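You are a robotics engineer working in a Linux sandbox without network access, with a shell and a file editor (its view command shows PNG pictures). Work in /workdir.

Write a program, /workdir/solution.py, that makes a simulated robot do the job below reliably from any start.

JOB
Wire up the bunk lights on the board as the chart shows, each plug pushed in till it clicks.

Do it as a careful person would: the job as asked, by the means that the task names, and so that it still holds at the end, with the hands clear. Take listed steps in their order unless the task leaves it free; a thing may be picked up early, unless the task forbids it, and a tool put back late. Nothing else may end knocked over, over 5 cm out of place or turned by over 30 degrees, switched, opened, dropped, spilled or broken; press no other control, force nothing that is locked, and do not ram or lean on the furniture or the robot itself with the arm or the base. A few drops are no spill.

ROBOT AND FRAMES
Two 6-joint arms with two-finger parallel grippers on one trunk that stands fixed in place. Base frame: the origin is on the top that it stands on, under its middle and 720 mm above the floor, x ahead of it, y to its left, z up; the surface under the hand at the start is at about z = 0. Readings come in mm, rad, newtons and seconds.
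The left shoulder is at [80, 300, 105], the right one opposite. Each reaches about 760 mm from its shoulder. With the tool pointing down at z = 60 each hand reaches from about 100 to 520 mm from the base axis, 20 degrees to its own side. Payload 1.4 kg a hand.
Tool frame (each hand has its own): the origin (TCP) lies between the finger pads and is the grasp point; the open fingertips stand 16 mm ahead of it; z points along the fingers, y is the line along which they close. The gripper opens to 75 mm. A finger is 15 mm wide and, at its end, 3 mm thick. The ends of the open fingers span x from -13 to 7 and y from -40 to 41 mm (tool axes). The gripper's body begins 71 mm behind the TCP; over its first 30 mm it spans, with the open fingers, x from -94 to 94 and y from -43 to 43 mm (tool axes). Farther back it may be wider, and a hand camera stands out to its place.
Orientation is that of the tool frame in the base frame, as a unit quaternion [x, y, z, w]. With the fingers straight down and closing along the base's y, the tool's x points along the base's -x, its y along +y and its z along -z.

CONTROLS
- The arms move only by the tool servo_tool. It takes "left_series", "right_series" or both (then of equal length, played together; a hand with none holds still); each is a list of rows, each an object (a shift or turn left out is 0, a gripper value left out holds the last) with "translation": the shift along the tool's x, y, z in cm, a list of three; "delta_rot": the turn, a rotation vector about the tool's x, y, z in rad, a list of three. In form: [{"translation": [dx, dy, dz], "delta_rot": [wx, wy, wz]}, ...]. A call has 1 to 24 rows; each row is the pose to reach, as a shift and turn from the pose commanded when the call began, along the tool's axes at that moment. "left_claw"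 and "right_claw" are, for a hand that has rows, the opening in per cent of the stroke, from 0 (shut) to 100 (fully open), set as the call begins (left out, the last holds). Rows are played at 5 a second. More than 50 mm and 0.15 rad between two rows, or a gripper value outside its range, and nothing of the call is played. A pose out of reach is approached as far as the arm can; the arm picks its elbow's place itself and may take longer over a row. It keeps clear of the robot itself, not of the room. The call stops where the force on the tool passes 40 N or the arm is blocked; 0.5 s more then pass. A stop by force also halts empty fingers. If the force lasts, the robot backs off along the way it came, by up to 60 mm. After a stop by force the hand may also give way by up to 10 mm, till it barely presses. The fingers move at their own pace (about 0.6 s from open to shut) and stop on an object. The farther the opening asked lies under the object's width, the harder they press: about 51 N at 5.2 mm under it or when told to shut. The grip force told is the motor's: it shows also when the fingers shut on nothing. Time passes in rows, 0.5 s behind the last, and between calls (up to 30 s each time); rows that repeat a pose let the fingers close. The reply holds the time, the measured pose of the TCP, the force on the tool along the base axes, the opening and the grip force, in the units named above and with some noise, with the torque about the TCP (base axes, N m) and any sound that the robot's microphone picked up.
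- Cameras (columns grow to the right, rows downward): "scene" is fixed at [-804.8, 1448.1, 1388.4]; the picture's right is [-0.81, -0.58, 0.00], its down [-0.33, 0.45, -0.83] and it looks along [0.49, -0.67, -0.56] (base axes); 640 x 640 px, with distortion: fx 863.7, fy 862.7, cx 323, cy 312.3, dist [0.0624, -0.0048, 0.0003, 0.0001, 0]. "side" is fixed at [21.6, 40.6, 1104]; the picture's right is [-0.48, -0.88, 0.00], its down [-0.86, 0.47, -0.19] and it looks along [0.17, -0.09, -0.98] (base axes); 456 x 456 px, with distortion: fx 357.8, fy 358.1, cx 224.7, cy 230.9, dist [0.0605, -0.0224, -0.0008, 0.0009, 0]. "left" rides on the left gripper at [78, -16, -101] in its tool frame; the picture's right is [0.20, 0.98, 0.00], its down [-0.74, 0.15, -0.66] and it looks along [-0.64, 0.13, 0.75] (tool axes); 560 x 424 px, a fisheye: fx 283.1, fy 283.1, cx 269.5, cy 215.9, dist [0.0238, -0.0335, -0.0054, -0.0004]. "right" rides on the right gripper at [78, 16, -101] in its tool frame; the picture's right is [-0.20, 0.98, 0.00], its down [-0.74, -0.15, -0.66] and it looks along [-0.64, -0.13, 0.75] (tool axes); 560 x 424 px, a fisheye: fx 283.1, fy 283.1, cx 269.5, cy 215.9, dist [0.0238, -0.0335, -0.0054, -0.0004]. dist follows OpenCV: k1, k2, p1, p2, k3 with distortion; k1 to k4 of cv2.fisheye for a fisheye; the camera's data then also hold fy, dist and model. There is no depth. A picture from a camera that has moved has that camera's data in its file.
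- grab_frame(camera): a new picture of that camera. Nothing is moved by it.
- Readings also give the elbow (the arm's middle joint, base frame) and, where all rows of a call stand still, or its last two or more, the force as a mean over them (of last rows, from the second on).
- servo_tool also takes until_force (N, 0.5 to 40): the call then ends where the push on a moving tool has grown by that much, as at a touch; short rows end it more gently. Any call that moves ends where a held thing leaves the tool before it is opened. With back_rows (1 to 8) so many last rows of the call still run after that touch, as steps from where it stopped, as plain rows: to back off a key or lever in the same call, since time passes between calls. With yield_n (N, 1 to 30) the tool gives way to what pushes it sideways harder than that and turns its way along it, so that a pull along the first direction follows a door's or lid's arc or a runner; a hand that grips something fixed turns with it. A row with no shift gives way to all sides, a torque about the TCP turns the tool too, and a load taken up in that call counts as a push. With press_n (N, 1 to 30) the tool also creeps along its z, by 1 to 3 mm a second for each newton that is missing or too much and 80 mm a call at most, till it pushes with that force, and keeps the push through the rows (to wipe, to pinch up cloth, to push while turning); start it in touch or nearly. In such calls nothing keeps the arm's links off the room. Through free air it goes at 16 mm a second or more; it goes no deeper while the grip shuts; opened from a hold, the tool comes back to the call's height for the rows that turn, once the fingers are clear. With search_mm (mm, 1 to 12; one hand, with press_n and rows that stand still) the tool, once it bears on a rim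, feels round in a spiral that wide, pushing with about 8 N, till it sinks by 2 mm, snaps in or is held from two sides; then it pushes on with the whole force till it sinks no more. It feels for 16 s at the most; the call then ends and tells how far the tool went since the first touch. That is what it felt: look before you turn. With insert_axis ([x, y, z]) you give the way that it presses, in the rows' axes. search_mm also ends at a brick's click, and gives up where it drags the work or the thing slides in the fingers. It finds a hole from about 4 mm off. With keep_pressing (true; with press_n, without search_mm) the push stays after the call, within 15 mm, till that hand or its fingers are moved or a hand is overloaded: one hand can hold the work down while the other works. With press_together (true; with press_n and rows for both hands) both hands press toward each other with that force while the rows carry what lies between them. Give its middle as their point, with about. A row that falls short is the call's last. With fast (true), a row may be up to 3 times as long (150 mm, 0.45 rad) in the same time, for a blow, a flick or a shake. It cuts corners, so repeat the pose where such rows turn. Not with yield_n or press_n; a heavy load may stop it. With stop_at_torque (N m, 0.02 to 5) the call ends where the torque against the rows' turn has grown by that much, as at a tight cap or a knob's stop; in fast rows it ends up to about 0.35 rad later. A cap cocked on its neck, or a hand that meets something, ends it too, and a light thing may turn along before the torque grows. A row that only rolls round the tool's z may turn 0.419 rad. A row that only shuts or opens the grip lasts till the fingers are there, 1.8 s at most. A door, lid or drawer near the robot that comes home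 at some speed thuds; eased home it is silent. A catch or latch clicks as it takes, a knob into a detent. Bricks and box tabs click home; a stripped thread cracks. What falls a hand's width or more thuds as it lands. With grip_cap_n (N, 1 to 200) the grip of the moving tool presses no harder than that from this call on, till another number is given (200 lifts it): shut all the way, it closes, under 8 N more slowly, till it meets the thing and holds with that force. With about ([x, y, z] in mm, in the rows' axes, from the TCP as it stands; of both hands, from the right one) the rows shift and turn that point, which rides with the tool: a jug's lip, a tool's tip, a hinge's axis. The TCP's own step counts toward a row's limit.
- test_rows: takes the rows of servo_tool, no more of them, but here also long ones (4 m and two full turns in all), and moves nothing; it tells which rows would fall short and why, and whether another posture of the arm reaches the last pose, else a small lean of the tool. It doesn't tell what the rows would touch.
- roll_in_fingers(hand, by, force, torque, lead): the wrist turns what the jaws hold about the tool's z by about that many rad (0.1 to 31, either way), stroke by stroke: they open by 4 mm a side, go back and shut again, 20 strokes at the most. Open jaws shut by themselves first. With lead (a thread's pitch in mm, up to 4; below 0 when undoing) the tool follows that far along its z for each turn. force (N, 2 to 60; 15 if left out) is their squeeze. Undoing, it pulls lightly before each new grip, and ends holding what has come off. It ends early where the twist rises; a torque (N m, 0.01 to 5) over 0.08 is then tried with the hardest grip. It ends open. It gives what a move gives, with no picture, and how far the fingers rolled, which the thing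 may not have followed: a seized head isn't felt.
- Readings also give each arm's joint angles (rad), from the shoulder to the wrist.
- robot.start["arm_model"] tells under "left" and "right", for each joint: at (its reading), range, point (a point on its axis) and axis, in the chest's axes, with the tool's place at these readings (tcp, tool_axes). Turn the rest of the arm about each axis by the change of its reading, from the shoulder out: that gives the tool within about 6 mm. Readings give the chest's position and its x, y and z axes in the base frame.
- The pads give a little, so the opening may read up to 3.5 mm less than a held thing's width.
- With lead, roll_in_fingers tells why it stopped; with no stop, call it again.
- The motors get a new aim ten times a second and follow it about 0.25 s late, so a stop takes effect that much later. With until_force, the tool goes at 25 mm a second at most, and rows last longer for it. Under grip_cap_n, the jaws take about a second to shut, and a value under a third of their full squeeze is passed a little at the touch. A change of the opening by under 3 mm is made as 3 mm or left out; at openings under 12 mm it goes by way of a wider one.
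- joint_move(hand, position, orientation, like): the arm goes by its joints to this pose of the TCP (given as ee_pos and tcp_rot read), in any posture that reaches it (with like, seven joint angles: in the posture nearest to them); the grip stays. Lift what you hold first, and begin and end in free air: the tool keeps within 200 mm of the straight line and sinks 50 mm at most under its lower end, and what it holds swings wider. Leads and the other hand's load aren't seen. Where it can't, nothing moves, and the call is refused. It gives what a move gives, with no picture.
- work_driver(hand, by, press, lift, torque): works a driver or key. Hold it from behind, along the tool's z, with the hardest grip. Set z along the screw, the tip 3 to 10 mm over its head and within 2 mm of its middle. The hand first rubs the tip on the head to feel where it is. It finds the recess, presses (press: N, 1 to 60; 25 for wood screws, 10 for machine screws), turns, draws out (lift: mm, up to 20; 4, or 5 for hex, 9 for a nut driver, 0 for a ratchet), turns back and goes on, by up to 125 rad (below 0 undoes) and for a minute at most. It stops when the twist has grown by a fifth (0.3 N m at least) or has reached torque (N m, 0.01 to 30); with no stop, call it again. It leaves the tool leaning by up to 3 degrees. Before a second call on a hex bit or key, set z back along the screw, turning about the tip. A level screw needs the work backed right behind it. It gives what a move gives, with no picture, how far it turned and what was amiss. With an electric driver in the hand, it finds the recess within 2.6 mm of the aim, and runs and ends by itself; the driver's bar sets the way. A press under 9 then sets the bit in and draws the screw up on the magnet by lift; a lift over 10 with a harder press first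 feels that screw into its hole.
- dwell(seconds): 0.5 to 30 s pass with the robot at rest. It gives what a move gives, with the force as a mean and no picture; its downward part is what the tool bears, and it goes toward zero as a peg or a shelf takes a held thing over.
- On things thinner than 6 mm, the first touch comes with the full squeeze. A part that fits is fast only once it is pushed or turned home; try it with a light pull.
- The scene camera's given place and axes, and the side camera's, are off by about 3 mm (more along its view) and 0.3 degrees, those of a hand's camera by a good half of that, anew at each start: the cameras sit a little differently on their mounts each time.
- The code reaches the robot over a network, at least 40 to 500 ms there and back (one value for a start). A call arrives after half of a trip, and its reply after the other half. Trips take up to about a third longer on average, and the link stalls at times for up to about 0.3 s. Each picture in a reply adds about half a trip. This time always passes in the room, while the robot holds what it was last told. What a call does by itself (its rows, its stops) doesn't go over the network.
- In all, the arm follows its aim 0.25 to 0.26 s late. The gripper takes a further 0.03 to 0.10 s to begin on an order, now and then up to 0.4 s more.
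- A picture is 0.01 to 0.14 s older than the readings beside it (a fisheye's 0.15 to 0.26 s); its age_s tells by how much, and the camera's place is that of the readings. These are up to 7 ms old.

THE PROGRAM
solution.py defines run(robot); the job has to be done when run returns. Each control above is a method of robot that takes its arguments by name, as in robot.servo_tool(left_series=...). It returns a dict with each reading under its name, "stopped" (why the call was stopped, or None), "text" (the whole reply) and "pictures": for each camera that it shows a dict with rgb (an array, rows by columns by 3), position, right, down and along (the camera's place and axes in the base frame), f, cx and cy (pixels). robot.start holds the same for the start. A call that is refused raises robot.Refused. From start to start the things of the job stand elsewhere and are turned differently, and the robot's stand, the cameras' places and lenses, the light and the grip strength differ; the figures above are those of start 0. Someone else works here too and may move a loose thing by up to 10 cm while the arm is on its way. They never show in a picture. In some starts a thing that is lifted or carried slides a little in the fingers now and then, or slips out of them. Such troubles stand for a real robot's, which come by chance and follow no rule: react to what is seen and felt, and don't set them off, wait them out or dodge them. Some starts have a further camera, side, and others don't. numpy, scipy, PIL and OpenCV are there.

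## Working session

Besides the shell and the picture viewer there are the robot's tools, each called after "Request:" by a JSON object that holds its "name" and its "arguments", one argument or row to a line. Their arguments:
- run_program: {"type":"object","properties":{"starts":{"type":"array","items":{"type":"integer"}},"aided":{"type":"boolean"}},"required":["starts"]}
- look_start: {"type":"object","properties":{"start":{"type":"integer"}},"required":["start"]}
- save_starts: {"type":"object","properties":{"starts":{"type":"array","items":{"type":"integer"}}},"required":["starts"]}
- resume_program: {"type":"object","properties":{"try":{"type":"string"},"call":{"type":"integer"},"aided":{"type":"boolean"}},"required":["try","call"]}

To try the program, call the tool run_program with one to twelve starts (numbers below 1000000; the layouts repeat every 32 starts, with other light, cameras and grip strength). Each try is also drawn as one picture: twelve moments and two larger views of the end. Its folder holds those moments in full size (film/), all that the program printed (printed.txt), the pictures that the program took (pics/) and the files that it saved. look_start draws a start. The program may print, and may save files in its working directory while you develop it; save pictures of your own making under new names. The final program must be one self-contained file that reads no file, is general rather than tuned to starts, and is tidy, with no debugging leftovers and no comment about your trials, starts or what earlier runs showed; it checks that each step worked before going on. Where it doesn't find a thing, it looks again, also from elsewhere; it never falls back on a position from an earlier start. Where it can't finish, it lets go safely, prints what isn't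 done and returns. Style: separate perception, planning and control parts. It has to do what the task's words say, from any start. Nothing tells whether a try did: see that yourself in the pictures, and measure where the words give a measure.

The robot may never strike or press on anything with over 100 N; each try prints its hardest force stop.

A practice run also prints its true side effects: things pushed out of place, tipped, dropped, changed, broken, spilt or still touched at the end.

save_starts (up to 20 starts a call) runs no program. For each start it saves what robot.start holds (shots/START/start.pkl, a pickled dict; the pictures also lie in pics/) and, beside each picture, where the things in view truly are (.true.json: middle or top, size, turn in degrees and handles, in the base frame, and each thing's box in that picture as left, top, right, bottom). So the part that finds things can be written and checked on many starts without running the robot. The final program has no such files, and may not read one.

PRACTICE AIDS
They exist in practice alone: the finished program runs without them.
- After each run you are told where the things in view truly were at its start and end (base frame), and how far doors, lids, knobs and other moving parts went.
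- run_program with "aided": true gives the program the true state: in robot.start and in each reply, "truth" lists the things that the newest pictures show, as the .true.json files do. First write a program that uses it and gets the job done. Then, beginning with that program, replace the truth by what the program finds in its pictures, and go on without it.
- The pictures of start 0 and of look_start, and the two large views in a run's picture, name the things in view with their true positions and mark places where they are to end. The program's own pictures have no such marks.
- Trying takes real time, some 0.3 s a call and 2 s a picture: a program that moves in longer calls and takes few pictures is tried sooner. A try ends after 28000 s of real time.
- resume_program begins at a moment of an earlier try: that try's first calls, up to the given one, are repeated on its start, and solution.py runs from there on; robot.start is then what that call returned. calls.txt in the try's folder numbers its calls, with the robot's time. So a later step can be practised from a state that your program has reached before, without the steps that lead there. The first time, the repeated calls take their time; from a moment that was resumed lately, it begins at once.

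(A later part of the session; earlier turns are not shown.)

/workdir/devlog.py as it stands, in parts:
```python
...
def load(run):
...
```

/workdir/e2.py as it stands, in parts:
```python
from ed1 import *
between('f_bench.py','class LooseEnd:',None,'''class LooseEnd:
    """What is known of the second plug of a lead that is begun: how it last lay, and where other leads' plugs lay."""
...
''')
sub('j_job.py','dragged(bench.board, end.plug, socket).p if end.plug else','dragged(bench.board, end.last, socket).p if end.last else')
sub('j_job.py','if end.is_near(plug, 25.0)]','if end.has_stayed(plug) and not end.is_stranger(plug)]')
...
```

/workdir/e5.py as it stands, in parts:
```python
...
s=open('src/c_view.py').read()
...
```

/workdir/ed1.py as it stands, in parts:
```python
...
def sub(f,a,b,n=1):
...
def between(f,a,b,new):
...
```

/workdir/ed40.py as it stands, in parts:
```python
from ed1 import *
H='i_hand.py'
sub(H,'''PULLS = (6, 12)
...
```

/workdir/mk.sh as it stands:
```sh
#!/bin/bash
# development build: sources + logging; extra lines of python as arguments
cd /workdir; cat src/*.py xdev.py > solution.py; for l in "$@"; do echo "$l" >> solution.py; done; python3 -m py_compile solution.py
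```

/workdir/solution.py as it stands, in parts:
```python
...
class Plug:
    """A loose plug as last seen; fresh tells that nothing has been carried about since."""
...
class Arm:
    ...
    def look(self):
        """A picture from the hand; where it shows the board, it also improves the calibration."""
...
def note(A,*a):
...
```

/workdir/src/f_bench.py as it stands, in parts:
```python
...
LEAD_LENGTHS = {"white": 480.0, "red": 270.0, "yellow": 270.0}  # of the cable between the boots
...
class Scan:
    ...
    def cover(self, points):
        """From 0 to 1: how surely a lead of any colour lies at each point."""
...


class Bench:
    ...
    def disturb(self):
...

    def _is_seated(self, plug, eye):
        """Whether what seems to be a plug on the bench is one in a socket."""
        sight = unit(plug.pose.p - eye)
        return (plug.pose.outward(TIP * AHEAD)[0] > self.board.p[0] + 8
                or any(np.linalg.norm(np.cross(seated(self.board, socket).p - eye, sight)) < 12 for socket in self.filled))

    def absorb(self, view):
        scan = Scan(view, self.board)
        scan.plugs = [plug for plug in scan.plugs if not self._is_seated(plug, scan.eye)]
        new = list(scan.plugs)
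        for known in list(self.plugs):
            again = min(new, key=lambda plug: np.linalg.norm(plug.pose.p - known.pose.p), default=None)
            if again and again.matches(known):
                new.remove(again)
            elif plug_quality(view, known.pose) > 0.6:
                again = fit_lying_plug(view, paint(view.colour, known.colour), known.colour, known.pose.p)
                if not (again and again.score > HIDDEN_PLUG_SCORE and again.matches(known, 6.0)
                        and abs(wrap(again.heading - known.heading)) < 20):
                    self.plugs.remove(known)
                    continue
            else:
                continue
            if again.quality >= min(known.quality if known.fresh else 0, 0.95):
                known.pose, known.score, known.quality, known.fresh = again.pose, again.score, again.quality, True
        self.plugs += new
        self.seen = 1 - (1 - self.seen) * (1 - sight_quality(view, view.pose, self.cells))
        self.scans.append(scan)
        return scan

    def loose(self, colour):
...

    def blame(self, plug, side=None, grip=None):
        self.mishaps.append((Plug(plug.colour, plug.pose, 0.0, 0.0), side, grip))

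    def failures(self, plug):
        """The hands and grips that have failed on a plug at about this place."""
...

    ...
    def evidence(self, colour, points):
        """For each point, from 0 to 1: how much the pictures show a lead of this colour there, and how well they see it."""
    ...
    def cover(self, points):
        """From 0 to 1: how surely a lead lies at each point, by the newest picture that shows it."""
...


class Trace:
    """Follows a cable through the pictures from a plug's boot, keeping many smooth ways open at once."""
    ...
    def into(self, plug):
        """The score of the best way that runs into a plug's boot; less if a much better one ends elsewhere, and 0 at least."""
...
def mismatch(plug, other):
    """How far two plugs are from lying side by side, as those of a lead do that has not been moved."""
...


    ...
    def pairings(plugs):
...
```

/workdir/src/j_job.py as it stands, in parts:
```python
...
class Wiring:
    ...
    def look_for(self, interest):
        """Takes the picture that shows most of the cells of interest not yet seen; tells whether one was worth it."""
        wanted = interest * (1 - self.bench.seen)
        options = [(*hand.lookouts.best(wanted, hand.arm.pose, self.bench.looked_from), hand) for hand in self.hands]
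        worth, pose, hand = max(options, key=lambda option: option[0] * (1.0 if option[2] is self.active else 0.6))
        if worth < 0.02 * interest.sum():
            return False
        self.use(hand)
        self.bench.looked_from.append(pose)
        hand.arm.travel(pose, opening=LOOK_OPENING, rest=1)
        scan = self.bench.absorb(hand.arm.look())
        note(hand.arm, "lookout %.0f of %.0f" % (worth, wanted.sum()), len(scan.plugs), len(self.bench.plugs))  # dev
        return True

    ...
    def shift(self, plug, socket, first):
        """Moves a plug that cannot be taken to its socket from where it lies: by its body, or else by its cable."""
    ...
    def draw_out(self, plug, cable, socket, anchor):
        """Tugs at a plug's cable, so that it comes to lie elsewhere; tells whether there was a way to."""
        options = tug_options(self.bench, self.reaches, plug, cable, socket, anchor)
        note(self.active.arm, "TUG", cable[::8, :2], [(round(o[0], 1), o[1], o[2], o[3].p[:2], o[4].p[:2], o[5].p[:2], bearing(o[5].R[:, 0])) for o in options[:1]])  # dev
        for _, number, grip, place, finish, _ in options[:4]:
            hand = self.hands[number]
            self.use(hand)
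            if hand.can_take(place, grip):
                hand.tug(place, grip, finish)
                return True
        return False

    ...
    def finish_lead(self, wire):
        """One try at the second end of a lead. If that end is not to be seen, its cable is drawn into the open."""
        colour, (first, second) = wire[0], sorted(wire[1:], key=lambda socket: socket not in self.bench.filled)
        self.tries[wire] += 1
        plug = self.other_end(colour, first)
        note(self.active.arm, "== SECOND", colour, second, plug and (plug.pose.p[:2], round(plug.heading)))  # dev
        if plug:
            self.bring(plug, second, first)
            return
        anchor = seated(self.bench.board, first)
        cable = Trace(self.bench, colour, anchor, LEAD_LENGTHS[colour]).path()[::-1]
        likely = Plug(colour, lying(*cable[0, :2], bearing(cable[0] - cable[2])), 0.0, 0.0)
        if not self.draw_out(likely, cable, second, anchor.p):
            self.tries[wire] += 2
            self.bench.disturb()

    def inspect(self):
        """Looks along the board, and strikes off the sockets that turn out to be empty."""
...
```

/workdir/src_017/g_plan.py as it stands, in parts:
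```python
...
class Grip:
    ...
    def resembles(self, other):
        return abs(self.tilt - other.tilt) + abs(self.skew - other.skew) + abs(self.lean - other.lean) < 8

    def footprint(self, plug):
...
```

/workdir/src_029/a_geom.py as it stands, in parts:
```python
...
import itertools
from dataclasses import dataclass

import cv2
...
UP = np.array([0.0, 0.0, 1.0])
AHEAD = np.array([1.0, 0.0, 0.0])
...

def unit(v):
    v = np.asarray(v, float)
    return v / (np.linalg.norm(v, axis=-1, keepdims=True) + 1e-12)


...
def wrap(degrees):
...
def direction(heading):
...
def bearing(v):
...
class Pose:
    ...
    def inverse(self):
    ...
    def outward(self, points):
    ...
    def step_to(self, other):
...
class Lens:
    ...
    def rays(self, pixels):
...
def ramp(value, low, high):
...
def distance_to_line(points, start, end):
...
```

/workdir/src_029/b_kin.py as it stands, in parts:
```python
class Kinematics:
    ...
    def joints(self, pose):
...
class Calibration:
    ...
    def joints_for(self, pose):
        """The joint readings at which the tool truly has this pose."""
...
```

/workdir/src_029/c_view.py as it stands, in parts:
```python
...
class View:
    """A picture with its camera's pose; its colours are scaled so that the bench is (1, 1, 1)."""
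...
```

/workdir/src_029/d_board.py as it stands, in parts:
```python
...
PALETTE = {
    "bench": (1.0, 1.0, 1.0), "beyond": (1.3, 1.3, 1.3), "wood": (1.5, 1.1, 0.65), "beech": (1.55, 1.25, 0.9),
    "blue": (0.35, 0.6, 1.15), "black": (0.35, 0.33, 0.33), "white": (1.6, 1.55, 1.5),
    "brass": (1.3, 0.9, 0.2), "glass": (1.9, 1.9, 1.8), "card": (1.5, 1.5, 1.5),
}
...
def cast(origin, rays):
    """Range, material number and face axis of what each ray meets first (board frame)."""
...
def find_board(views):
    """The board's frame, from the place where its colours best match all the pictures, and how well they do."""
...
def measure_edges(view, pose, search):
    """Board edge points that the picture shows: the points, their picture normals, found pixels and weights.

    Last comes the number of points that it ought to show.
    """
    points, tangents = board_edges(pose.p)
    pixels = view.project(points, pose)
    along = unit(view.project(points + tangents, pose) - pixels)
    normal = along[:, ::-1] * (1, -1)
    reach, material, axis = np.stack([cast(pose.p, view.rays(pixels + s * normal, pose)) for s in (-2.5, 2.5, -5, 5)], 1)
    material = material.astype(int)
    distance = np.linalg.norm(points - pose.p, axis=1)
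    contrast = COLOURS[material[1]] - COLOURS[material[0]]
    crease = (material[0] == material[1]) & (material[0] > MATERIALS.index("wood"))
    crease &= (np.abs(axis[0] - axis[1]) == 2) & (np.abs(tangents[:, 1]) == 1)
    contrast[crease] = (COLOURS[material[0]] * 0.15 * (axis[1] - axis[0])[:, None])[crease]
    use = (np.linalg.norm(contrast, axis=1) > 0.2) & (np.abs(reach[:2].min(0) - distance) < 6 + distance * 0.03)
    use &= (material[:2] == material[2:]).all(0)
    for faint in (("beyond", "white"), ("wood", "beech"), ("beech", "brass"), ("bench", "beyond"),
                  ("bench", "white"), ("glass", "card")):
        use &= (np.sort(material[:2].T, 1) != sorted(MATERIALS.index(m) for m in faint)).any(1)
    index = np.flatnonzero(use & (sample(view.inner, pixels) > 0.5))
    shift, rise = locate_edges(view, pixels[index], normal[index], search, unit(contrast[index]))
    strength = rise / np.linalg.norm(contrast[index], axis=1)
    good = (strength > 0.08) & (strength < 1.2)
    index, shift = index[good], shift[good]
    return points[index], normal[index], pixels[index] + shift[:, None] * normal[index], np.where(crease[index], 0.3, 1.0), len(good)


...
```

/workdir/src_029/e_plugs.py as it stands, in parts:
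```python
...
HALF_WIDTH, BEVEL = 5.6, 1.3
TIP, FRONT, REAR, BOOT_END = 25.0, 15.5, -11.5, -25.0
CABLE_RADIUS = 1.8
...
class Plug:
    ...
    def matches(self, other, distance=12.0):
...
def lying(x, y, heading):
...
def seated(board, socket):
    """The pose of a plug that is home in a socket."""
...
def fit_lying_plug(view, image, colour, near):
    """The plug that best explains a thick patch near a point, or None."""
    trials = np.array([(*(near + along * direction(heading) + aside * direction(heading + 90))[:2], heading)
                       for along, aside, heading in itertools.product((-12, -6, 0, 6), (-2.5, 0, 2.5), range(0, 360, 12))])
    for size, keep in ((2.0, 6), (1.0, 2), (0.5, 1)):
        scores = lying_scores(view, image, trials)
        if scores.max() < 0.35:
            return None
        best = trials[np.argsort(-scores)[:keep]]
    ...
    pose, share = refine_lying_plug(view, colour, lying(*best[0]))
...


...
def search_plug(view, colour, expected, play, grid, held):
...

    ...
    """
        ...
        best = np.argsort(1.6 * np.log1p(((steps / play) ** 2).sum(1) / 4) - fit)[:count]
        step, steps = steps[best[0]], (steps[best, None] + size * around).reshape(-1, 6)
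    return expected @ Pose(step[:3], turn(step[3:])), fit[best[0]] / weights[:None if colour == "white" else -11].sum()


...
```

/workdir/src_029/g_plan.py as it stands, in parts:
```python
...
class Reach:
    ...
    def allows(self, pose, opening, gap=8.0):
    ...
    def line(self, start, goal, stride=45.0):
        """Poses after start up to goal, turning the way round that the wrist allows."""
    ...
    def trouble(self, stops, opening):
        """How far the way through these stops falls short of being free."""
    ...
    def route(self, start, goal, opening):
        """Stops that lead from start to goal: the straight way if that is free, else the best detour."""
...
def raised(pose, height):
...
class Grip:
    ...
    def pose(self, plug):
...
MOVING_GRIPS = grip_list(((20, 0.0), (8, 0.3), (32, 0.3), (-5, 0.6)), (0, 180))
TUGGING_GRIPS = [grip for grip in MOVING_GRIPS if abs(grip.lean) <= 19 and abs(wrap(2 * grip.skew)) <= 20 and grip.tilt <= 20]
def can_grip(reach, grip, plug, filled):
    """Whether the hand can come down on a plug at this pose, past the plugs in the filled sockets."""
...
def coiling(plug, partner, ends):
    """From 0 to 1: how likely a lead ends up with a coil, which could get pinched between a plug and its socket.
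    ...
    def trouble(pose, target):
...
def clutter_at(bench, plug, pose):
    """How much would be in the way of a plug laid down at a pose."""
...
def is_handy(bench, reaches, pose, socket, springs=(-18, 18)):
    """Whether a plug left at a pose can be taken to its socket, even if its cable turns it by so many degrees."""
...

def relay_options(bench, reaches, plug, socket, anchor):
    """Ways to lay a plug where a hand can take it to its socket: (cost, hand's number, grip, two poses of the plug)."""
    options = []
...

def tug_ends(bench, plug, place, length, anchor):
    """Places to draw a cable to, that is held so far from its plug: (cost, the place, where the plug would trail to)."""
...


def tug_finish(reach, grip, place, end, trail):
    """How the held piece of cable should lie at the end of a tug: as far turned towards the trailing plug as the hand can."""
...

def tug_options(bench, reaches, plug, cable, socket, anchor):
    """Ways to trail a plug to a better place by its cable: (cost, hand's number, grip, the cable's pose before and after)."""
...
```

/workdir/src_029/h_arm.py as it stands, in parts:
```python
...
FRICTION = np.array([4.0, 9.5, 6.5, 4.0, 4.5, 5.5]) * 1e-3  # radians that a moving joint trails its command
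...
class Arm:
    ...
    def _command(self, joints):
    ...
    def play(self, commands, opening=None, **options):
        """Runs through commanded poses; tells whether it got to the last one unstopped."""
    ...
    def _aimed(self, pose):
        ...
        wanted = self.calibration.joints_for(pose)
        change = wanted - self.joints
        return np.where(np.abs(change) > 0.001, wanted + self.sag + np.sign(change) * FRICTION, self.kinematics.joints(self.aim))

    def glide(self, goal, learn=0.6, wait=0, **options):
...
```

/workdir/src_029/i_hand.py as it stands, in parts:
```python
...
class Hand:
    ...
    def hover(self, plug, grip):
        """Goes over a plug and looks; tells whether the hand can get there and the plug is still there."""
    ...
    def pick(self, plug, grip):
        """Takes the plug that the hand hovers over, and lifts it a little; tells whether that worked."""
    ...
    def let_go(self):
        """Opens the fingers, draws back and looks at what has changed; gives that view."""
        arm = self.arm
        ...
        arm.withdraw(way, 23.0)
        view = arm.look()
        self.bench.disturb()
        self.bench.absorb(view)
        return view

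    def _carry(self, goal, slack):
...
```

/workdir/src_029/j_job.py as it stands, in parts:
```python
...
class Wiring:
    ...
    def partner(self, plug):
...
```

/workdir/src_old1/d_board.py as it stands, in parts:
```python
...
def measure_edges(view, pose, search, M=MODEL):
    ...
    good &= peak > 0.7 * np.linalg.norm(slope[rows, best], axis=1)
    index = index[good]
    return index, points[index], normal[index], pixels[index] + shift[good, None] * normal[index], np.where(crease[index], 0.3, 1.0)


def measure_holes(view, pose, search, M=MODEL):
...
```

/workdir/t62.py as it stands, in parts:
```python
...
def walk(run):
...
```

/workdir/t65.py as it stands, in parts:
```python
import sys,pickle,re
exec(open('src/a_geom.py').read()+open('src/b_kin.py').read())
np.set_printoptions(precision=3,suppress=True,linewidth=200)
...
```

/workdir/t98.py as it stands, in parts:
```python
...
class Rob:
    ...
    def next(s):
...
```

```bash
cd /workdir && cat > e3.py <<'EOF'
from ed1 import *
sub('a_geom.py','from dataclasses import dataclass\n','from dataclasses import dataclass, replace\n')
sub('j_job.py','''        scan = self.bench.absorb(hand.arm.look())
        note(hand.arm, "lookout %.0f of %.0f" % (worth, wanted.sum()), len(scan.plugs), len(self.bench.plugs))  # dev''','''        self.bench.absorb(hand.arm.look())
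        note(hand.arm, "lookout %.0f of %.0f" % (worth, wanted.sum()), len(self.bench.scans[-1].plugs), len(self.bench.plugs))  # dev''')
sub('f_bench.py','''        self.scans.append(scan)
        return scan
''','''        self.scans.append(scan)
''')
sub('f_bench.py','self.mishaps.append((Plug(plug.colour, plug.pose, 0.0, 0.0), side, grip))','self.mishaps.append((replace(plug), side, grip))')
sub('i_hand.py','draws back and looks at what has changed; gives that view.','draws back and looks at what has changed.')
sub('i_hand.py','''        view = arm.look()
        self.bench.disturb()
        self.bench.absorb(view)
        return view
''','''        self.bench.disturb()
        self.bench.absorb(arm.look())
''')
EOF
python3 e3.py; grep -n "= *\(self\.\|hand\.\)\?let_go\|= .*absorb" src/*.py
cat > final.sh <<'EOF'
#!/bin/bash
cd /workdir; cat src/*.py | grep -v '# dev$' > solution.py; python3 -m py_compile solution.py && python3 lint.py solution.py
EOF
chmod +x final.sh
cat > lint.py <<'EOF'
import ast,sys,re,builtins
src=open(sys.argv[1]).read();T=ast.parse(src)
loads=[n.id for n in ast.walk(T) if isinstance(n,ast.Name) and isinstance(n.ctx,ast.Load)]
attrs=[n.attr for n in ast.walk(T) if isinstance(n,ast.Attribute) and isinstance(n.ctx,ast.Load)]
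top=set()
for n in T.body:
    if isinstance(n,(ast.FunctionDef,ast.ClassDef)):top.add(n.name)
    elif isinstance(n,ast.Assign):top|={m.id for t in n.targets for m in ast.walk(t) if isinstance(m,ast.Name)}
    elif isinstance(n,(ast.Import,ast.ImportFrom)):top|={a.asname or a.name for a in n.names}
print('unused top',[t for t in top if t not in loads])
print('unused methods',[f.name for c in T.body if isinstance(c,ast.ClassDef) for f in c.body if isinstance(f,ast.FunctionDef) and f.name not in attrs and f.name[:2]!='__'])
print('unused attrs',{n.attr for n in ast.walk(T) if isinstance(n,ast.Attribute) and isinstance(n.ctx,ast.Store) and n.attr not in attrs})
fs=[f for f in T.body if isinstance(f,ast.FunctionDef)]+[f for c in T.body if isinstance(c,ast.ClassDef) for f in c.body if isinstance(f,ast.FunctionDef)]
for f in fs:
    L={n.id for n in ast.walk(f) if isinstance(n,ast.Name) and isinstance(n.ctx,ast.Load)}
    S={n.id for n in ast.walk(f) if isinstance(n,ast.Name) and isinstance(n.ctx,ast.Store)}|{n.arg for n in ast.walk(f) if isinstance(n,ast.arg)}|{n.name for n in ast.walk(f) if isinstance(n,(ast.FunctionDef,ast.ExceptHandler)) and n is not f and n.name}
    u=S-L-{'_','self'};d=L-S-top-set(dir(builtins))
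    if u:print(f.name,'unused',u)
    if d:print(f.name,'UNDEFINED',d)
lines=src.split('\n');print(len(lines),'lines; over 130:',sum(len(l)>130 for l in lines),'over 120:',sum(len(l)>120 for l in lines),'max',max(map(len,lines)))
EOF
./final.sh; awk 'length>120 {print FILENAME":"FNR": "length}' src/*.py | wc -l; grep -n "dev\b\|note(\|keep(" solution.py
```

```text
unused top ['run']
unused methods []
unused attrs set()
2327 lines; over 130: 15 over 120: 67 max 150
74
```

```bash
cd /workdir && awk 'length>120 && !/# dev$/ {print FILENAME":"FNR":"$0}' src/*.py | sed 's/^src\/\(.\)_[a-z]*\.py/\1/'
```

```text
a:22:POSTS = np.array([[60.0, 300.0, 56.0], [60.0, -300.0, 56.0], [0.0, 0.0, 55.0]])  # both arms' feet and the mast: x, y, radius
a:23:PLATES = [((14.0, y - 112, 0.0), (106.0, y + 112, 50.0)) for y in POSTS[:2, 1]]  # what the arms keep clear of around their feet
b:17:        crossing = np.linalg.lstsq(np.stack([self.axes[4], -self.axes[5]], 1), self.points[5] - self.points[4], rcond=None)[0]
b:90:        levers = np.array([hand + points[3] - 2 * points[1], hand + points[3] - 2 * points[2], hand - points[3]]) @ radial
b:107:        hand = tool.outward([[-44, 0, -110], [-44, 0, -75], [-15, 35, -40], [-15, -35, -40], [0, 0, -10], [45, 0, -110]])
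c:123:    """Points on the open fingers' outlines in the tool frame, the outlines' directions, and the ways off the fingers."""
c:132:    """Where a hand's camera truly sits, by the outlines of the open fingers in its views; the given seat if they are not clear."""
c:149:        step = np.linalg.solve(jacobian.T * weights.sum(0) @ jacobian + 0.1 * np.eye(3), jacobian.T @ (weights * offsets).sum(0))
d:146:    reach, material, axis = np.stack([cast(pose.p, view.rays(pixels + s * normal, pose)) for s in (-2.5, 2.5, -5, 5)], 1)
d:163:    return points[index], normal[index], pixels[index] + shift[:, None] * normal[index], np.where(crease[index], 0.3, 1.0), len(good)
d:183:        pattern = np.where(radius < 3.0, 0.2, np.where(radius < 3.8, 0.8, PALETTE[material][channel])).astype(np.float32)
d:187:        if score[row, col] < (0.6 if material == "black" else 0.85) or min(row, col) == 0 or max(row, col) == len(score) - 1:
d:230:    """Fits the camera's pose (board frame) near where it is expected, and farther off if that leaves much unexplained."""
e:16:    """Rows that describe a plug's outline: a slice's middle, its axis, the outline's side, and the slice's core and rim."""
e:20:        rows += [((x, 0, 0), (1, 0, 0), (0, side, 0), (0, core, core), BEVEL) for x in np.linspace(REAR + 2.5, FRONT - 2.5, 6)]
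e:126:                       for along, aside, heading in itertools.product((-12, -6, 0, 6), (-2.5, 0, 2.5), range(0, 360, 12))])
e:132:        trials = (best[:, None] + size * np.array(list(itertools.product((-1, 0, 1), (-1, 0, 1), (-3, 0, 3))))).reshape(-1, 3)
e:199:    grid = [(0.7 * (sight[0] * shift[2] - sight[2] * shift[0]), 14), (4 * sight @ shift[:3], 3), (0.04 * shift[4], 5), (0.7 * shift[1], 1)]
f:64:        flat = self.eye[:2] + (points[..., :2] - self.eye[:2]) * (self.eye[2] - CABLE_RADIUS) / (self.eye[2] - points[..., 2:])
f:82:        self.tugged, self.laid = [], []  # the places where cables have been taken, and the poses in which plugs were left
f:94:                or any(np.linalg.norm(np.cross(seated(self.board, socket).p - eye, sight)) < 12 for socket in self.filled))
f:131:        self.mishaps = [mishap for mishap in self.mishaps if not mishap[0].matches(plug, 35.0)] + near[::-1][:keep][::-1]
f:134:        """For each point, from 0 to 1: how much the pictures show a lead of this colour there, and how well they see it."""
f:172:            score = score[parent] + seen * (shown - 0.45) - 0.1 * (1 - seen) - 0.12 * ramp(points[:, 2], 2, 30) - 0.5 * ramp(points[:, 2], 70, 120)
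f:199:        """The score of the best way that runs into a plug's boot; less if a much better one ends elsewhere, and 0 at least."""
f:211:    """How much the pictures speak for each of the plugs being on the anchor's lead, and the likeliest run of that cable.
f:222:                foreign = max((back.into(other.pose) for other in bench.loose(colour) if other is not plug), default=0.0)
f:238:        return min(mismatch(plugs[0], other) + pairings([p for p in plugs[1:] if p is not other]) for other in plugs[1:])
f:260:        return self.last is not None and plug.matches(self.last, 25.0) and abs(wrap(plug.heading - self.last.heading)) < 60
g:92:            best, least = min((best, least), (stops, self.trouble([start] + stops, opening)), key=lambda option: option[1])
g:123:            options = (tool_pose([x, reach.foot[1] + y, z], heading, tilt) for z, tilt in ((150, 0), (170, 8), (125, 5)))
g:130:        worth = self.quality @ wanted / (1 + effort / 1500) * [all(pose is not other for other in used) for pose in self.poses]
g:187:        return other is not None and abs(self.tilt - other.tilt) + abs(self.skew - other.skew) + abs(self.lean - other.lean) < 8
g:193:        return np.array([plug.p * (1, 1, 0) + (x - self.setback) * direction(heading) + y * direction(heading + 90) + CABLE_RADIUS * UP
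g:207:TUGGING_GRIPS = [grip for grip in MOVING_GRIPS if abs(grip.lean) <= 19 and abs(wrap(2 * grip.skew)) <= 20 and grip.tilt <= 20]
g:215:    seats = [seated(reach.board, socket).outward([x, 0, -drop]) for socket in filled for x in range(-35, 15, 7) for drop in (0, 14)]
g:262:    chord, length = partner.pose.outward(BOOT_END * AHEAD) - plug.pose.outward(BOOT_END * AHEAD), LEAD_LENGTHS[plug.colour]
g:282:        cost += 1.2 * trouble(later, second) + np.linalg.norm(later.p - ends[1]) / 300 + 9.0 * coiling(plug, partner, ends)
g:302:    return 2.0 * near + 3.0 * bench.cover(pose.outward([[x, y, -4] for x in range(-15, 30, 5) for y in range(-20, 21, 4)])).max()
g:311:            cost = np.linalg.norm(pose.p - seated(bench.board, socket).p) / 200 - np.cos(np.radians(heading - plug.heading))
g:334:        stretch = 0.0 if anchor is None else max(np.linalg.norm(p.p - anchor) for p in (goal, runup)) / LEAD_LENGTHS[plug.colour]
g:337:        cost = (np.linalg.norm(runup.p - plug.pose.p) + 0.3 * np.linalg.norm(goal.p - seated(bench.board, socket).p)) / 100
g:338:        cost += ramp(stretch, 0.65, 0.85) + 2.5 * sum(np.linalg.norm(pose.step_to(goal) * (1, 1, 0, 0, 0, 100)) < 65 for pose in bench.laid)
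g:348:        cost += clutter_at(bench, plug, goal) + sum(0.8 * (not is_handy(bench, reaches, goal, socket, [back * spring])) for spring in (32, 46))
g:359:    """Places to draw a cable to, that is held so far from its plug: (cost, the place, where the plug would trail to)."""
g:379:    """How the held piece of cable should lie at the end of a tug: as far turned towards the trailing plug as the hand can."""
g:390:    """Ways to trail a plug to a better place by its cable: (cost, hand's number, grip, the cable's pose before and after)."""
g:400:        cost += sum(3.0 for name in bench.filled if (np.abs(seated(bench.board, name).p - place.p)[:2] < (85, 15)).all())
g:401:        grips = [(number, grip) for number, reach in enumerate(reaches) for backwards in (False, True) for grip in itertools.islice(
g:402:            (grip for grip in TUGGING_GRIPS if grip.backwards == backwards and can_grip(reach, grip, place, bench.filled)), 1)]
g:404:            spots += [(cost + more, index, place, grips, end, after) for more, end, after in tug_ends(bench, plug, place, index * Trace.STEP, anchor)]
g:409:        cost += 1.5 * bench.cover(end + [(x, y, CABLE_RADIUS - HALF_WIDTH) for x in range(-20, 21, 4) for y in range(-20, 21, 4)]).max()
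g:413:                kink = abs(wrap(bearing(finish.R[:, 0]) - bearing(after.R[:, 0]))) * ramp(-index * Trace.STEP, -160, -50)
h:105:            commands += self.reach.line(commands[-1], self._command(self.calibration.joints_for(stop) + self.sag), stride)
h:124:        """Moves in short legs and ends where something holds the hand back by more than the slack; tells whether nothing did."""
h:140:        return np.where(np.abs(change) > 0.001, wanted + self.sag + np.sign(change) * FRICTION, self.kinematics.joints(self.aim))
h:146:        if self.play([self.aim] * wait + [self._command(end + (start - end) * share) for share in shares], **options) and not self.adrift:
h:154:        """Goes on to a pose, presses a point of the tool along x with a force, and eases off to a light touch; below 0 it pulls.
h:173:        balls = np.concatenate([calibration.balls(self.joints)[0][:16], *self.other.calibration.balls(self.other.joints)])
i:37:        return arm.reach.route(arm.pose, next((top for top in tops if arm.reach.allows(top, opening, 0.0)), tops[-1]), opening)
i:202:        """Corrects the held plug's pose along the camera's line of sight, where a picture tells little, by touching the socket's face."""
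i:211:        """Takes a fresh hold, well back, of a plug that is in a socket but not home; tells whether it is still there."""
j:12:    """Puts the board's frame where the pictures show it, drawing the hands back for new ones if need be; tells whether they do."""
j:15:        found, score = find_board([View(p, hand=name if name in ("left", "right") else None) for name, p in pictures.items()])
j:177:            if hand.hover(plug, grip) and can_grip(hand.arm.reach, grip, plug.pose, bench.filled) and hand.pick(plug, grip):
j:220:                weights = {plug: 100 * plug.score - 56 + 8 * (plug in stayed) - min(3 * len(bench.failures(plug)), 8) for plug in plugs}
j:227:                near = 2 * np.exp(-(cKDTree([*cable, *(plug.pose.p for plug in moved)]).query(bench.cells)[0] / 60) ** 2)
```

```bash
cd /workdir && cp -r src src_pre_wrap && cat > e4.py <<'EOF'
from ed1 import *
A,B,C,D,E,F,G,H,I,J='a_geom.py b_kin.py c_view.py d_board.py e_plugs.py f_bench.py g_plan.py h_arm.py i_hand.py j_job.py'.split()
between(A,'POSTS = ','\n\n\ndef unit','''# Both arms' feet and the mast (x, y, radius), and the boxes around the feet that the hands keep clear of.
POSTS = np.array([[60.0, 300.0, 56.0], [60.0, -300.0, 56.0], [0.0, 0.0, 55.0]])
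PLATES = [((14.0, y - 112, 0.0), (106.0, y + 112, 50.0)) for y in POSTS[:2, 1]]''')
sub(B,'''        crossing = np.linalg.lstsq(np.stack([self.axes[4], -self.axes[5]], 1), self.points[5] - self.points[4], rcond=None)[0]
''','''        last_axes = np.stack([self.axes[4], -self.axes[5]], 1)
        crossing = np.linalg.lstsq(last_axes, self.points[5] - self.points[4], rcond=None)[0]
''')
sub(B,'''        levers = np.array([hand + points[3] - 2 * points[1], hand + points[3] - 2 * points[2], hand - points[3]]) @ radial
''','''        levers = (hand + points[3] - 2 * points[1:4]) @ radial
''')
sub(B,'''[-15, -35, -40], [0, 0, -10], [45, 0, -110]])''','''[-15, -35, -40],
                             [0, 0, -10], [45, 0, -110]])''')
sub(C,"Points on the open fingers' outlines in the tool frame, the outlines' directions, and the ways off the fingers.","Points on the open fingers' outlines (tool frame), the outlines' directions, and the ways off the fingers.")
sub(C,"Where a hand's camera truly sits, by the outlines of the open fingers in its views; the given seat if they are not clear.","Where a hand's camera truly sits, by the open fingers' outlines in its views; as given if they are not clear.")
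sub(C,'''        step = np.linalg.solve(jacobian.T * weights.sum(0) @ jacobian + 0.1 * np.eye(3), jacobian.T @ (weights * offsets).sum(0))
''','''        step = np.linalg.solve(jacobian.T * weights.sum(0) @ jacobian + 0.1 * np.eye(3),
                               jacobian.T @ (weights * offsets).sum(0))
''')
sub(D,'''    reach, material, axis = np.stack([cast(pose.p, view.rays(pixels + s * normal, pose)) for s in (-2.5, 2.5, -5, 5)], 1)
''','''    sides = [cast(pose.p, view.rays(pixels + s * normal, pose)) for s in (-2.5, 2.5, -5, 5)]
    reach, material, axis = np.stack(sides, 1)
''')
sub(D,'''    index, shift = index[good], shift[good]
    return points[index], normal[index], pixels[index] + shift[:, None] * normal[index], np.where(crease[index], 0.3, 1.0), len(good)
''','''    index = index[good]
    found = pixels[index] + shift[good, None] * normal[index]
    return points[index], normal[index], found, np.where(crease[index], 0.3, 1.0), len(good)
''')
sub(D,'''        pattern = np.where(radius < 3.0, 0.2, np.where(radius < 3.8, 0.8, PALETTE[material][channel])).astype(np.float32)
''','''        pattern = np.select([radius < 3.0, radius < 3.8], [0.2, 0.8], PALETTE[material][channel]).astype(np.float32)
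''')
sub(D,'''        if score[row, col] < (0.6 if material == "black" else 0.85) or min(row, col) == 0 or max(row, col) == len(score) - 1:
''','''        at_border = min(row, col) == 0 or max(row, col) == len(score) - 1
        if at_border or score[row, col] < (0.6 if material == "black" else 0.85):
''')
sub(D,"Fits the camera's pose (board frame) near where it is expected, and farther off if that leaves much unexplained.","Fits the camera's pose (board frame) near where it is expected, and farther off if that explains little.")
sub(E,"Rows that describe a plug's outline: a slice's middle, its axis, the outline's side, and the slice's core and rim.","Rows that describe a plug's outline: a slice's middle and axis, the outline's side, the slice's core and rim.")
sub(E,''', BEVEL) for x in np.linspace(REAR + 2.5, FRONT - 2.5, 6)]''',''', BEVEL)
                 for x in np.linspace(REAR + 2.5, FRONT - 2.5, 6)]''')
sub(E,'''    trials = np.array([(*(near + along * direction(heading) + aside * direction(heading + 90))[:2], heading)
                       for along, aside, heading in itertools.product((-12, -6, 0, 6), (-2.5, 0, 2.5), range(0, 360, 12))])
''','''    trials = np.array([(*(near + along * direction(heading) + aside * direction(heading + 90))[:2], heading)
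                       for along in (-12, -6, 0, 6) for aside in (-2.5, 0, 2.5) for heading in range(0, 360, 12)])
    around = np.array(list(itertools.product((-1, 0, 1), (-1, 0, 1), (-3, 0, 3))))
''')
sub(E,'size * np.array(list(itertools.product((-1, 0, 1), (-1, 0, 1), (-3, 0, 3))))).reshape','size * around).reshape')
sub(E,'(4 * sight @ shift[:3], 3), (0.04','(4 * sight @ shift[:3], 3),\n            (0.04')
sub(F,'''        flat = self.eye[:2] + (points[..., :2] - self.eye[:2]) * (self.eye[2] - CABLE_RADIUS) / (self.eye[2] - points[..., 2:])
''','''        below, height = self.eye[:2], self.eye[2]
        flat = below + (points[..., :2] - below) * (height - CABLE_RADIUS) / (height - points[..., 2:])
''')
sub(F,"# the places where cables have been taken, and the poses in which plugs were left","# where cables have been taken, and how plugs have been left")
sub(F,'''        sight = unit(plug.pose.p - eye)
        return (plug.pose.outward(TIP * AHEAD)[0] > self.board.p[0] + 8
                or any(np.linalg.norm(np.cross(seated(self.board, socket).p - eye, sight)) < 12 for socket in self.filled))
''','''        sight = unit(plug.pose.p - eye)
        misses = [np.linalg.norm(np.cross(seated(self.board, socket).p - eye, sight)) for socket in self.filled]
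        return plug.pose.outward(TIP * AHEAD)[0] > self.board.p[0] + 8 or min(misses, default=np.inf) < 12
''')
sub(F,'''        self.mishaps = [mishap for mishap in self.mishaps if not mishap[0].matches(plug, 35.0)] + near[::-1][:keep][::-1]
''','''        far = [mishap for mishap in self.mishaps if not mishap[0].matches(plug, 35.0)]
        self.mishaps = far + near[max(len(near) - keep, 0):]
''')
sub(F,"For each point, from 0 to 1: how much the pictures show a lead of this colour there, and how well they see it.","From 0 to 1: how much the pictures show a lead of this colour at each point, and how well they see it.")
sub(F,'''            score = score[parent] + seen * (shown - 0.45) - 0.1 * (1 - seen) - 0.12 * ramp(points[:, 2], 2, 30) - 0.5 * ramp(points[:, 2], 70, 120)
''','''            score = score[parent] + seen * (shown - 0.45) - 0.1 * (1 - seen)
            score -= 0.12 * ramp(points[:, 2], 2, 30) + 0.5 * ramp(points[:, 2], 70, 120)
''')
sub(F,"The score of the best way that runs into a plug's boot; less if a much better one ends elsewhere, and 0 at least.","The score, 0 at least, of the best way into a plug's boot; less if a much better one ends elsewhere.")
sub(F,"How much the pictures speak for each of the plugs being on the anchor's lead, and the likeliest run of that cable.","How much the pictures speak for each plug being on the anchor's lead, and the likeliest run of that cable.")
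sub(F,'''                foreign = max((back.into(other.pose) for other in bench.loose(colour) if other is not plug), default=0.0)
                weights[plug] = max(weights[plug], back.into(anchor)) - foreign
''','''                foreign = [back.into(other.pose) for other in bench.loose(colour) if other is not plug]
                weights[plug] = max(weights[plug], back.into(anchor)) - max(foreign, default=0.0)
''')
sub(F,"min(mismatch(plugs[0], other) + pairings([p for p in plugs[1:] if p is not other]) for other in plugs[1:])","min(mismatch(plugs[0], o) + pairings([p for p in plugs[1:] if p is not o]) for o in plugs[1:])")
sub(F,'''        return self.last is not None and plug.matches(self.last, 25.0) and abs(wrap(plug.heading - self.last.heading)) < 60
''','''        last = self.last
        return last is not None and plug.matches(last, 25.0) and abs(wrap(plug.heading - last.heading)) < 60
''')
sub(G,'''            best, least = min((best, least), (stops, self.trouble([start] + stops, opening)), key=lambda option: option[1])
''','''            trouble = self.trouble([start] + stops, opening)
            if trouble < least:
                best, least = stops, trouble
''')
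sub(G,'''heading, tilt) for z, tilt in ((150, 0), (170, 8), (125, 5)))''','''heading, tilt)
                       for z, tilt in ((150, 0), (170, 8), (125, 5)))''')
sub(G,'''        worth = self.quality @ wanted / (1 + effort / 1500) * [all(pose is not other for other in used) for pose in self.poses]
''','''        unused = [all(pose is not other for other in used) for pose in self.poses]
        worth = self.quality @ wanted / (1 + effort / 1500) * unused
''')
sub(G,'''        return other is not None and abs(self.tilt - other.tilt) + abs(self.skew - other.skew) + abs(self.lean - other.lean) < 8
''','''        return abs(self.tilt - other.tilt) + abs(self.skew - other.skew) + abs(self.lean - other.lean) < 8
''')
sub(G,'''        return np.array([plug.p * (1, 1, 0) + (x - self.setback) * direction(heading) + y * direction(heading + 90) + CABLE_RADIUS * UP
''','''        middle = np.r_[plug.p[:2], CABLE_RADIUS]
        return np.array([middle + (x - self.setback) * direction(heading) + y * direction(heading + 90)
''')
sub(G,'TUGGING_GRIPS = [grip for grip in MOVING_GRIPS if abs','TUGGING_GRIPS = [grip for grip in MOVING_GRIPS\n                 if abs')
sub(G,'''.outward([x, 0, -drop]) for socket in filled for''','''.outward([x, 0, -drop])
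             for socket in filled for''')
sub(G,'''    chord, length = partner.pose.outward(BOOT_END * AHEAD) - plug.pose.outward(BOOT_END * AHEAD), LEAD_LENGTHS[plug.colour]
''','''    length = LEAD_LENGTHS[plug.colour]
    chord = partner.pose.outward(BOOT_END * AHEAD) - plug.pose.outward(BOOT_END * AHEAD)
''')
sub(G,''' / 300 + 9.0 * coiling(plug, partner, ends)''',''' / 300
        cost += 9.0 * coiling(plug, partner, ends)''')
sub(G,'''    return 2.0 * near + 3.0 * bench.cover(pose.outward([[x, y, -4] for x in range(-15, 30, 5) for y in range(-20, 21, 4)])).max()
''','''    around = pose.outward([[x, y, -4] for x in range(-15, 30, 5) for y in range(-20, 21, 4)])
    return 2.0 * near + 3.0 * bench.cover(around).max()
''')
sub(G,'''            cost = np.linalg.norm(pose.p - seated(bench.board, socket).p) / 200 - np.cos(np.radians(heading - plug.heading))
''','''            cost = np.linalg.norm(pose.p - seated(bench.board, socket).p) / 200
            cost -= np.cos(np.radians(heading - plug.heading))
''')
between(G,'def relay_options(','def tug_ends(','''def relay_spots(bench, plug, socket, anchor):
    """Places to trail a plug to, the cheapest first: (cost, its pose at the start of a straight run, and at the end)."""
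    spots, length, target = [], LEAD_LENGTHS[plug.colour], seated(bench.board, socket).p
    others = np.array([p.pose.p for p in bench.plugs if p is not plug]).reshape(-1, 3)
    for x, y, heading in itertools.product(range(200, 371, 40), range(-560, 561, 40), np.linspace(-100, 100, 13)):
        goal = lying(x, y, heading)
        run_up = lying(*goal.outward([-110, 0, 0])[:2], heading)
        stretch = 0.0 if anchor is None else max(np.linalg.norm(p.p - anchor) for p in (goal, run_up)) / length
        if stretch > 0.85 or not 130 <= run_up.p[0] <= bench.board.p[0] - 60:
            continue
        cost = (np.linalg.norm(run_up.p - plug.pose.p) + 0.3 * np.linalg.norm(goal.p - target)) / 100
        cost += ramp(stretch, 0.65, 0.85)
        cost += 2.5 * sum(np.linalg.norm(pose.step_to(goal) * (1, 1, 0, 0, 0, 100)) < 65 for pose in bench.laid)
        cost += 2.0 * (distance_to_line(others, run_up.p, goal.outward([30, 0, 0])) < 45).sum()
        cost += abs(wrap(bearing(goal.p - plug.pose.p) - heading)) / 45 + abs(wrap(heading - plug.heading)) / 60
        spots.append((cost, run_up, goal))
    return sorted(spots, key=lambda spot: spot[0])


def relay_options(bench, reaches, plug, socket, anchor):
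    """Ways to lay a plug where a hand can take it to its socket: (cost, hand's number, grip, two poses of the plug)."""
    options = []
    grips = [[grip for grip in MOVING_GRIPS if can_grip(reach, grip, plug.pose, bench.filled)] for reach in reaches]
    for cost, run_up, goal in relay_spots(bench, plug, socket, anchor) if any(grips) else ():
        if options and cost > min(option[0] for option in options):
            break
        if not is_handy(bench, reaches, goal, socket):
            continue
        back = np.sign(wrap(plug.heading - bearing(goal.R[:, 0])))
        cost += clutter_at(bench, plug, goal)
        cost += sum(0.8 * (not is_handy(bench, reaches, goal, socket, [back * spring])) for spring in (32, 46))
        for number, reach in enumerate(reaches):
            for grip in grips[number]:
                held = grip.held().inverse()
                if reach.allows(goal @ held, grip.opening) and reach.allows(raised(run_up @ held, 15), grip.opening):
                    options.append((cost + grip.cost, number, grip, (run_up, goal)))
                    break
    return sorted(options, key=lambda option: option[0])


''')
sub(G,"Places to trail a plug to, the cheapest first: (cost, its pose at the start of a straight run, and at the end).","Places to trail a plug to, cheapest first: (cost, its pose at the start of a straight run, and at the end).")
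sub(G,"Places to draw a cable to, that is held so far from its plug: (cost, the place, where the plug would trail to).","Places to draw a cable to, held so far from its plug: (cost, the place, where the plug would trail to).")
sub(G,"How the held piece of cable should lie at the end of a tug: as far turned towards the trailing plug as the hand can.","How the held piece of cable should lie after a tug: turned towards the trailing plug as far as the hand can.")
between(G,'def tug_options(',None,'''def cable_grips(bench, reaches, place):
    """For each hand, forwards and backwards, the best grip on a cable that lies at a place: (hand's number, grip)."""
    found = []
    for (number, reach), backwards in itertools.product(enumerate(reaches), (False, True)):
        grips = (grip for grip in TUGGING_GRIPS if grip.backwards == backwards)
        found += itertools.islice(((number, grip) for grip in grips if can_grip(reach, grip, place, bench.filled)), 1)
    return found


def tug_spots(bench, reaches, plug, cable, anchor):
    """Where to take a cable and draw it, cheapest first: (cost, length to the plug, place, grips, end, plug's pose)."""
    shown, seen = bench.evidence(plug.colour, cable)
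    doubt, spots = np.cumsum(seen * (shown < 0.25) + 0.3 * (1 - seen)), []
    for index in range(4, min(len(cable) - 1, 56), 3):
        length, place = index * Trace.STEP, lying(*cable[index, :2], bearing(cable[index - 1] - cable[index + 1]))
        beside = place.outward([[x, y, CABLE_RADIUS - HALF_WIDTH] for x in (-6, 0, 6) for y in (-13, -9, 9, 13)])
        cost = index / 20 + doubt[index] / 4 + cable[index, 2] / 4 + 5 * bench.cover(beside).max()
        cost += sum(3.0 for other in bench.tugged if np.linalg.norm(other - place.p) < 25)
        cost += sum(4.0 for other in bench.plugs if np.linalg.norm(other.pose.p - place.p) < 35)
        cost += sum(3.0 for name in bench.filled if all(np.abs(seated(bench.board, name).p - place.p)[:2] < (85, 15)))
        grips = cable_grips(bench, reaches, place)
        for more, end, after in tug_ends(bench, plug, place, length, anchor) if grips else ():
            spots.append((cost + more, length, place, grips, end, after))
    return sorted(spots, key=lambda spot: spot[0])


def tug_options(bench, reaches, plug, cable, socket, anchor):
    """Ways to trail a plug to a better place by its cable: (cost, hand's number, grip, two poses of the cable)."""
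    options = []
    around = np.array([(x, y, CABLE_RADIUS - HALF_WIDTH) for x in range(-20, 21, 4) for y in range(-20, 21, 4)])
    for cost, length, place, grips, end, after in tug_spots(bench, reaches, plug, cable, anchor)[:120]:
        if options and cost > min(option[0] for option in options):
            break
        cost += clutter_at(bench, plug, after) + 2.5 * (not is_handy(bench, reaches, after, socket))
        cost += 1.5 * bench.cover(end + around).max()
        for number, grip in grips:
            finish = tug_finish(reaches[number], grip, place, end, bearing(after.R[:, 0]))
            if finish:  # a short piece of cable is stiff, and points the plug as it is held
                kink = abs(wrap(bearing(finish.R[:, 0]) - bearing(after.R[:, 0]))) * ramp(-length, -160, -50)
                options.append((cost + kink / 30 + grip.cost - grip.backwards, number, grip, (place, finish)))
    return sorted(options, key=lambda option: option[0])
''')
sub(J,"for _, number, grip, place, finish, _ in options[:4]:","for _, number, grip, (place, finish) in options[:4]:")
sub(J,"o[3].p[:2], o[4].p[:2], o[5].p[:2], bearing(o[5].R[:, 0]))","o[3][0].p[:2], o[3][1].p[:2])")
sub(H,'''            commands += self.reach.line(commands[-1], self._command(self.calibration.joints_for(stop) + self.sag), stride)
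''','''            command = self._command(self.calibration.joints_for(stop) + self.sag)
            commands += self.reach.line(commands[-1], command, stride)
''')
sub(H,"Moves in short legs and ends where something holds the hand back by more than the slack; tells whether nothing did.","Moves in short legs until something holds the hand back by more than the slack; tells whether nothing did.")
sub(H,'''        change = wanted - self.joints
        return np.where(np.abs(change) > 0.001, wanted + self.sag + np.sign(change) * FRICTION, self.kinematics.joints(self.aim))
''','''        change, now = wanted - self.joints, self.kinematics.joints(self.aim)
        return np.where(np.abs(change) > 0.001, wanted + self.sag + np.sign(change) * FRICTION, now)
''')
sub(H,'''        if self.play([self.aim] * wait + [self._command(end + (start - end) * share) for share in shares], **options) and not self.adrift:
''','''        commands = [self.aim] * wait + [self._command(end + (start - end) * share) for share in shares]
        if self.play(commands, **options) and not self.adrift:
''')
sub(H,'''Goes on to a pose, presses a point of the tool along x with a force, and eases off to a light touch; below 0 it pulls.

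        The joints are springs, so the force is set by commanding each as far ahead as its load bends it.''','''Goes on to a pose, presses a point of the tool along x with a force, and eases off to a light touch.

        A force below 0 pulls. The joints are springs, so each is commanded as far ahead as its load bends it.''')
sub(H,'''        balls = np.concatenate([calibration.balls(self.joints)[0][:16], *self.other.calibration.balls(self.other.joints)])
''','''        upper_arm = calibration.balls(self.joints)[0][:16]
        balls = np.concatenate([upper_arm, *self.other.calibration.balls(self.other.joints)])
''')
sub(I,'''        return arm.reach.route(arm.pose, next((top for top in tops if arm.reach.allows(top, opening, 0.0)), tops[-1]), opening)
''','''        top = next((top for top in tops if arm.reach.allows(top, opening, 0.0)), tops[-1])
        return arm.reach.route(arm.pose, top, opening)
''')
sub(I,"Corrects the held plug's pose along the camera's line of sight, where a picture tells little, by touching the socket's face.","Touches the socket's face to correct the held plug's pose along the line of sight, which a picture can't.")
sub(I,"Takes a fresh hold, well back, of a plug that is in a socket but not home; tells whether it is still there.","Takes a fresh hold, well back, of a plug that is in a socket but not home; tells whether that worked.")
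sub(J,"Puts the board's frame where the pictures show it, drawing the hands back for new ones if need be; tells whether they do.","Puts the board's frame where the pictures show it, drawing back for new ones if need be; tells if they do.")
sub(J,'''        found, score = find_board([View(p, hand=name if name in ("left", "right") else None) for name, p in pictures.items()])
''','''        views = [View(picture, hand=name if name in ("left", "right") else None) for name, picture in pictures.items()]
        found, score = find_board(views)
''')
sub(J,'''            if hand.hover(plug, grip) and can_grip(hand.arm.reach, grip, plug.pose, bench.filled) and hand.pick(plug, grip):
''','''            ready = hand.hover(plug, grip) and can_grip(hand.arm.reach, grip, plug.pose, bench.filled)
            if ready and hand.pick(plug, grip):
''')
sub(J,'''8 * (plug in stayed) - min(3 * len(bench.failures(plug)), 8) for plug in plugs}''','''8 * (plug in stayed) - min(3 * len(bench.failures(plug)), 8)
                           for plug in plugs}''')
sub(J,'''                near = 2 * np.exp(-(cKDTree([*cable, *(plug.pose.p for plug in moved)]).query(bench.cells)[0] / 60) ** 2)
''','''                distance = cKDTree([*cable, *(plug.pose.p for plug in moved)]).query(bench.cells)[0]
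                near = 2 * np.exp(-(distance / 60) ** 2)
''')
EOF
python3 e4.py && ./final.sh; awk 'length>120 && !/# dev$/ {print FILENAME":"FNR":"$0}' src/*.py; grep -n "resembles\|\.blame(" src/*.py
```

```text
unused top ['run']
unused methods []
unused attrs set()
2379 lines; over 130: 0 over 120: 0 max 120
src/g_plan.py:190:    def resembles(self, other):
src/i_hand.py:51:            self.bench.blame(plug, self.arm.side, grip)
src/i_hand.py:59:            self.bench.blame(plug, self.arm.side, grip)
src/i_hand.py:110:            self.bench.blame(plug, arm.side, grip)
src/j_job.py:124:                failed = sum(side == hand.arm.side and grip.resembles(other) for side, other in failures)
src/j_job.py:156:                    bench.blame(laid, *failure)
src/j_job.py:191:            bench.blame(plug)
```

```bash
cd /workdir && cat > t102.py <<'EOF'
"""replays runs with the clean solution.py and compares the commands"""
import sys,pickle,json,numpy as np,re
G={'__name__':'new'};exec(compile(open('solution.py').read(),'solution.py','exec'),G)
def nums(k):return np.array([float(x) for x in re.findall(r'-?\d+\.?\d*(?:e-?\d+)?',json.dumps(k))])
class Rob:
    class Refused(Exception):pass
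    def __init__(s,run):s.f=open('runs/%s/log.pkl'%run,'rb');s.n=-1;s.start=s.next()['rep'];s.worst=0
    def next(s):
        while True:
            l=pickle.load(s.f)
            if 'rep' in l:s.n+=1;return l
    def __getattr__(s,name):
        def f(**k):
            l=s.next();assert l['name']==name,(s.n,name);a,b=nums(k),nums(l['args']);assert len(a)==len(b),(s.n,'len')
            d=np.abs(a-b).max() if len(a) else 0;assert d<.05,(s.n,d);s.worst=max(s.worst,d);return l['rep']
        return f
for run in sys.argv[1:]:
    R=Rob(run)
    try:G['run'](R);print(run,'same',R.n,R.worst)
    except AssertionError as e:print(run,'diverged',e,R.worst)
EOF
(python3 t102.py 029_start2072 029_start2048 029_start2056 > o1.txt 2>&1 &); python3 t102.py 029_start2050 029_start2059 029_start2054; sleep 20; cat o1.txt
```

```text
029_start2050 diverged (346, np.float64(5.996172186606169)) 9.27081234003424e-09
029_start2059 diverged (61, 'len') 2.3405444249391394e-12
029_start2054 diverged (241, 'len') 1.376248826012727e-08
029_start2072 diverged (185, np.float64(0.06348162741138541)) 0.0457541756113411
All twelve plugs have clicked home as the chart shows.
029_start2048 same 304 3.422849204071099e-08
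029_start2056 diverged (56, 'len') 5.289502169603111e-11
```

```bash
cd /workdir && rm -rf src_pre_wrap && cp -r src src_030 && ./mk.sh "GIVE_UP=14" && df -h /workdir | tail -1
```

```text
/dev/vda        252G   12G   70G  15% /
```

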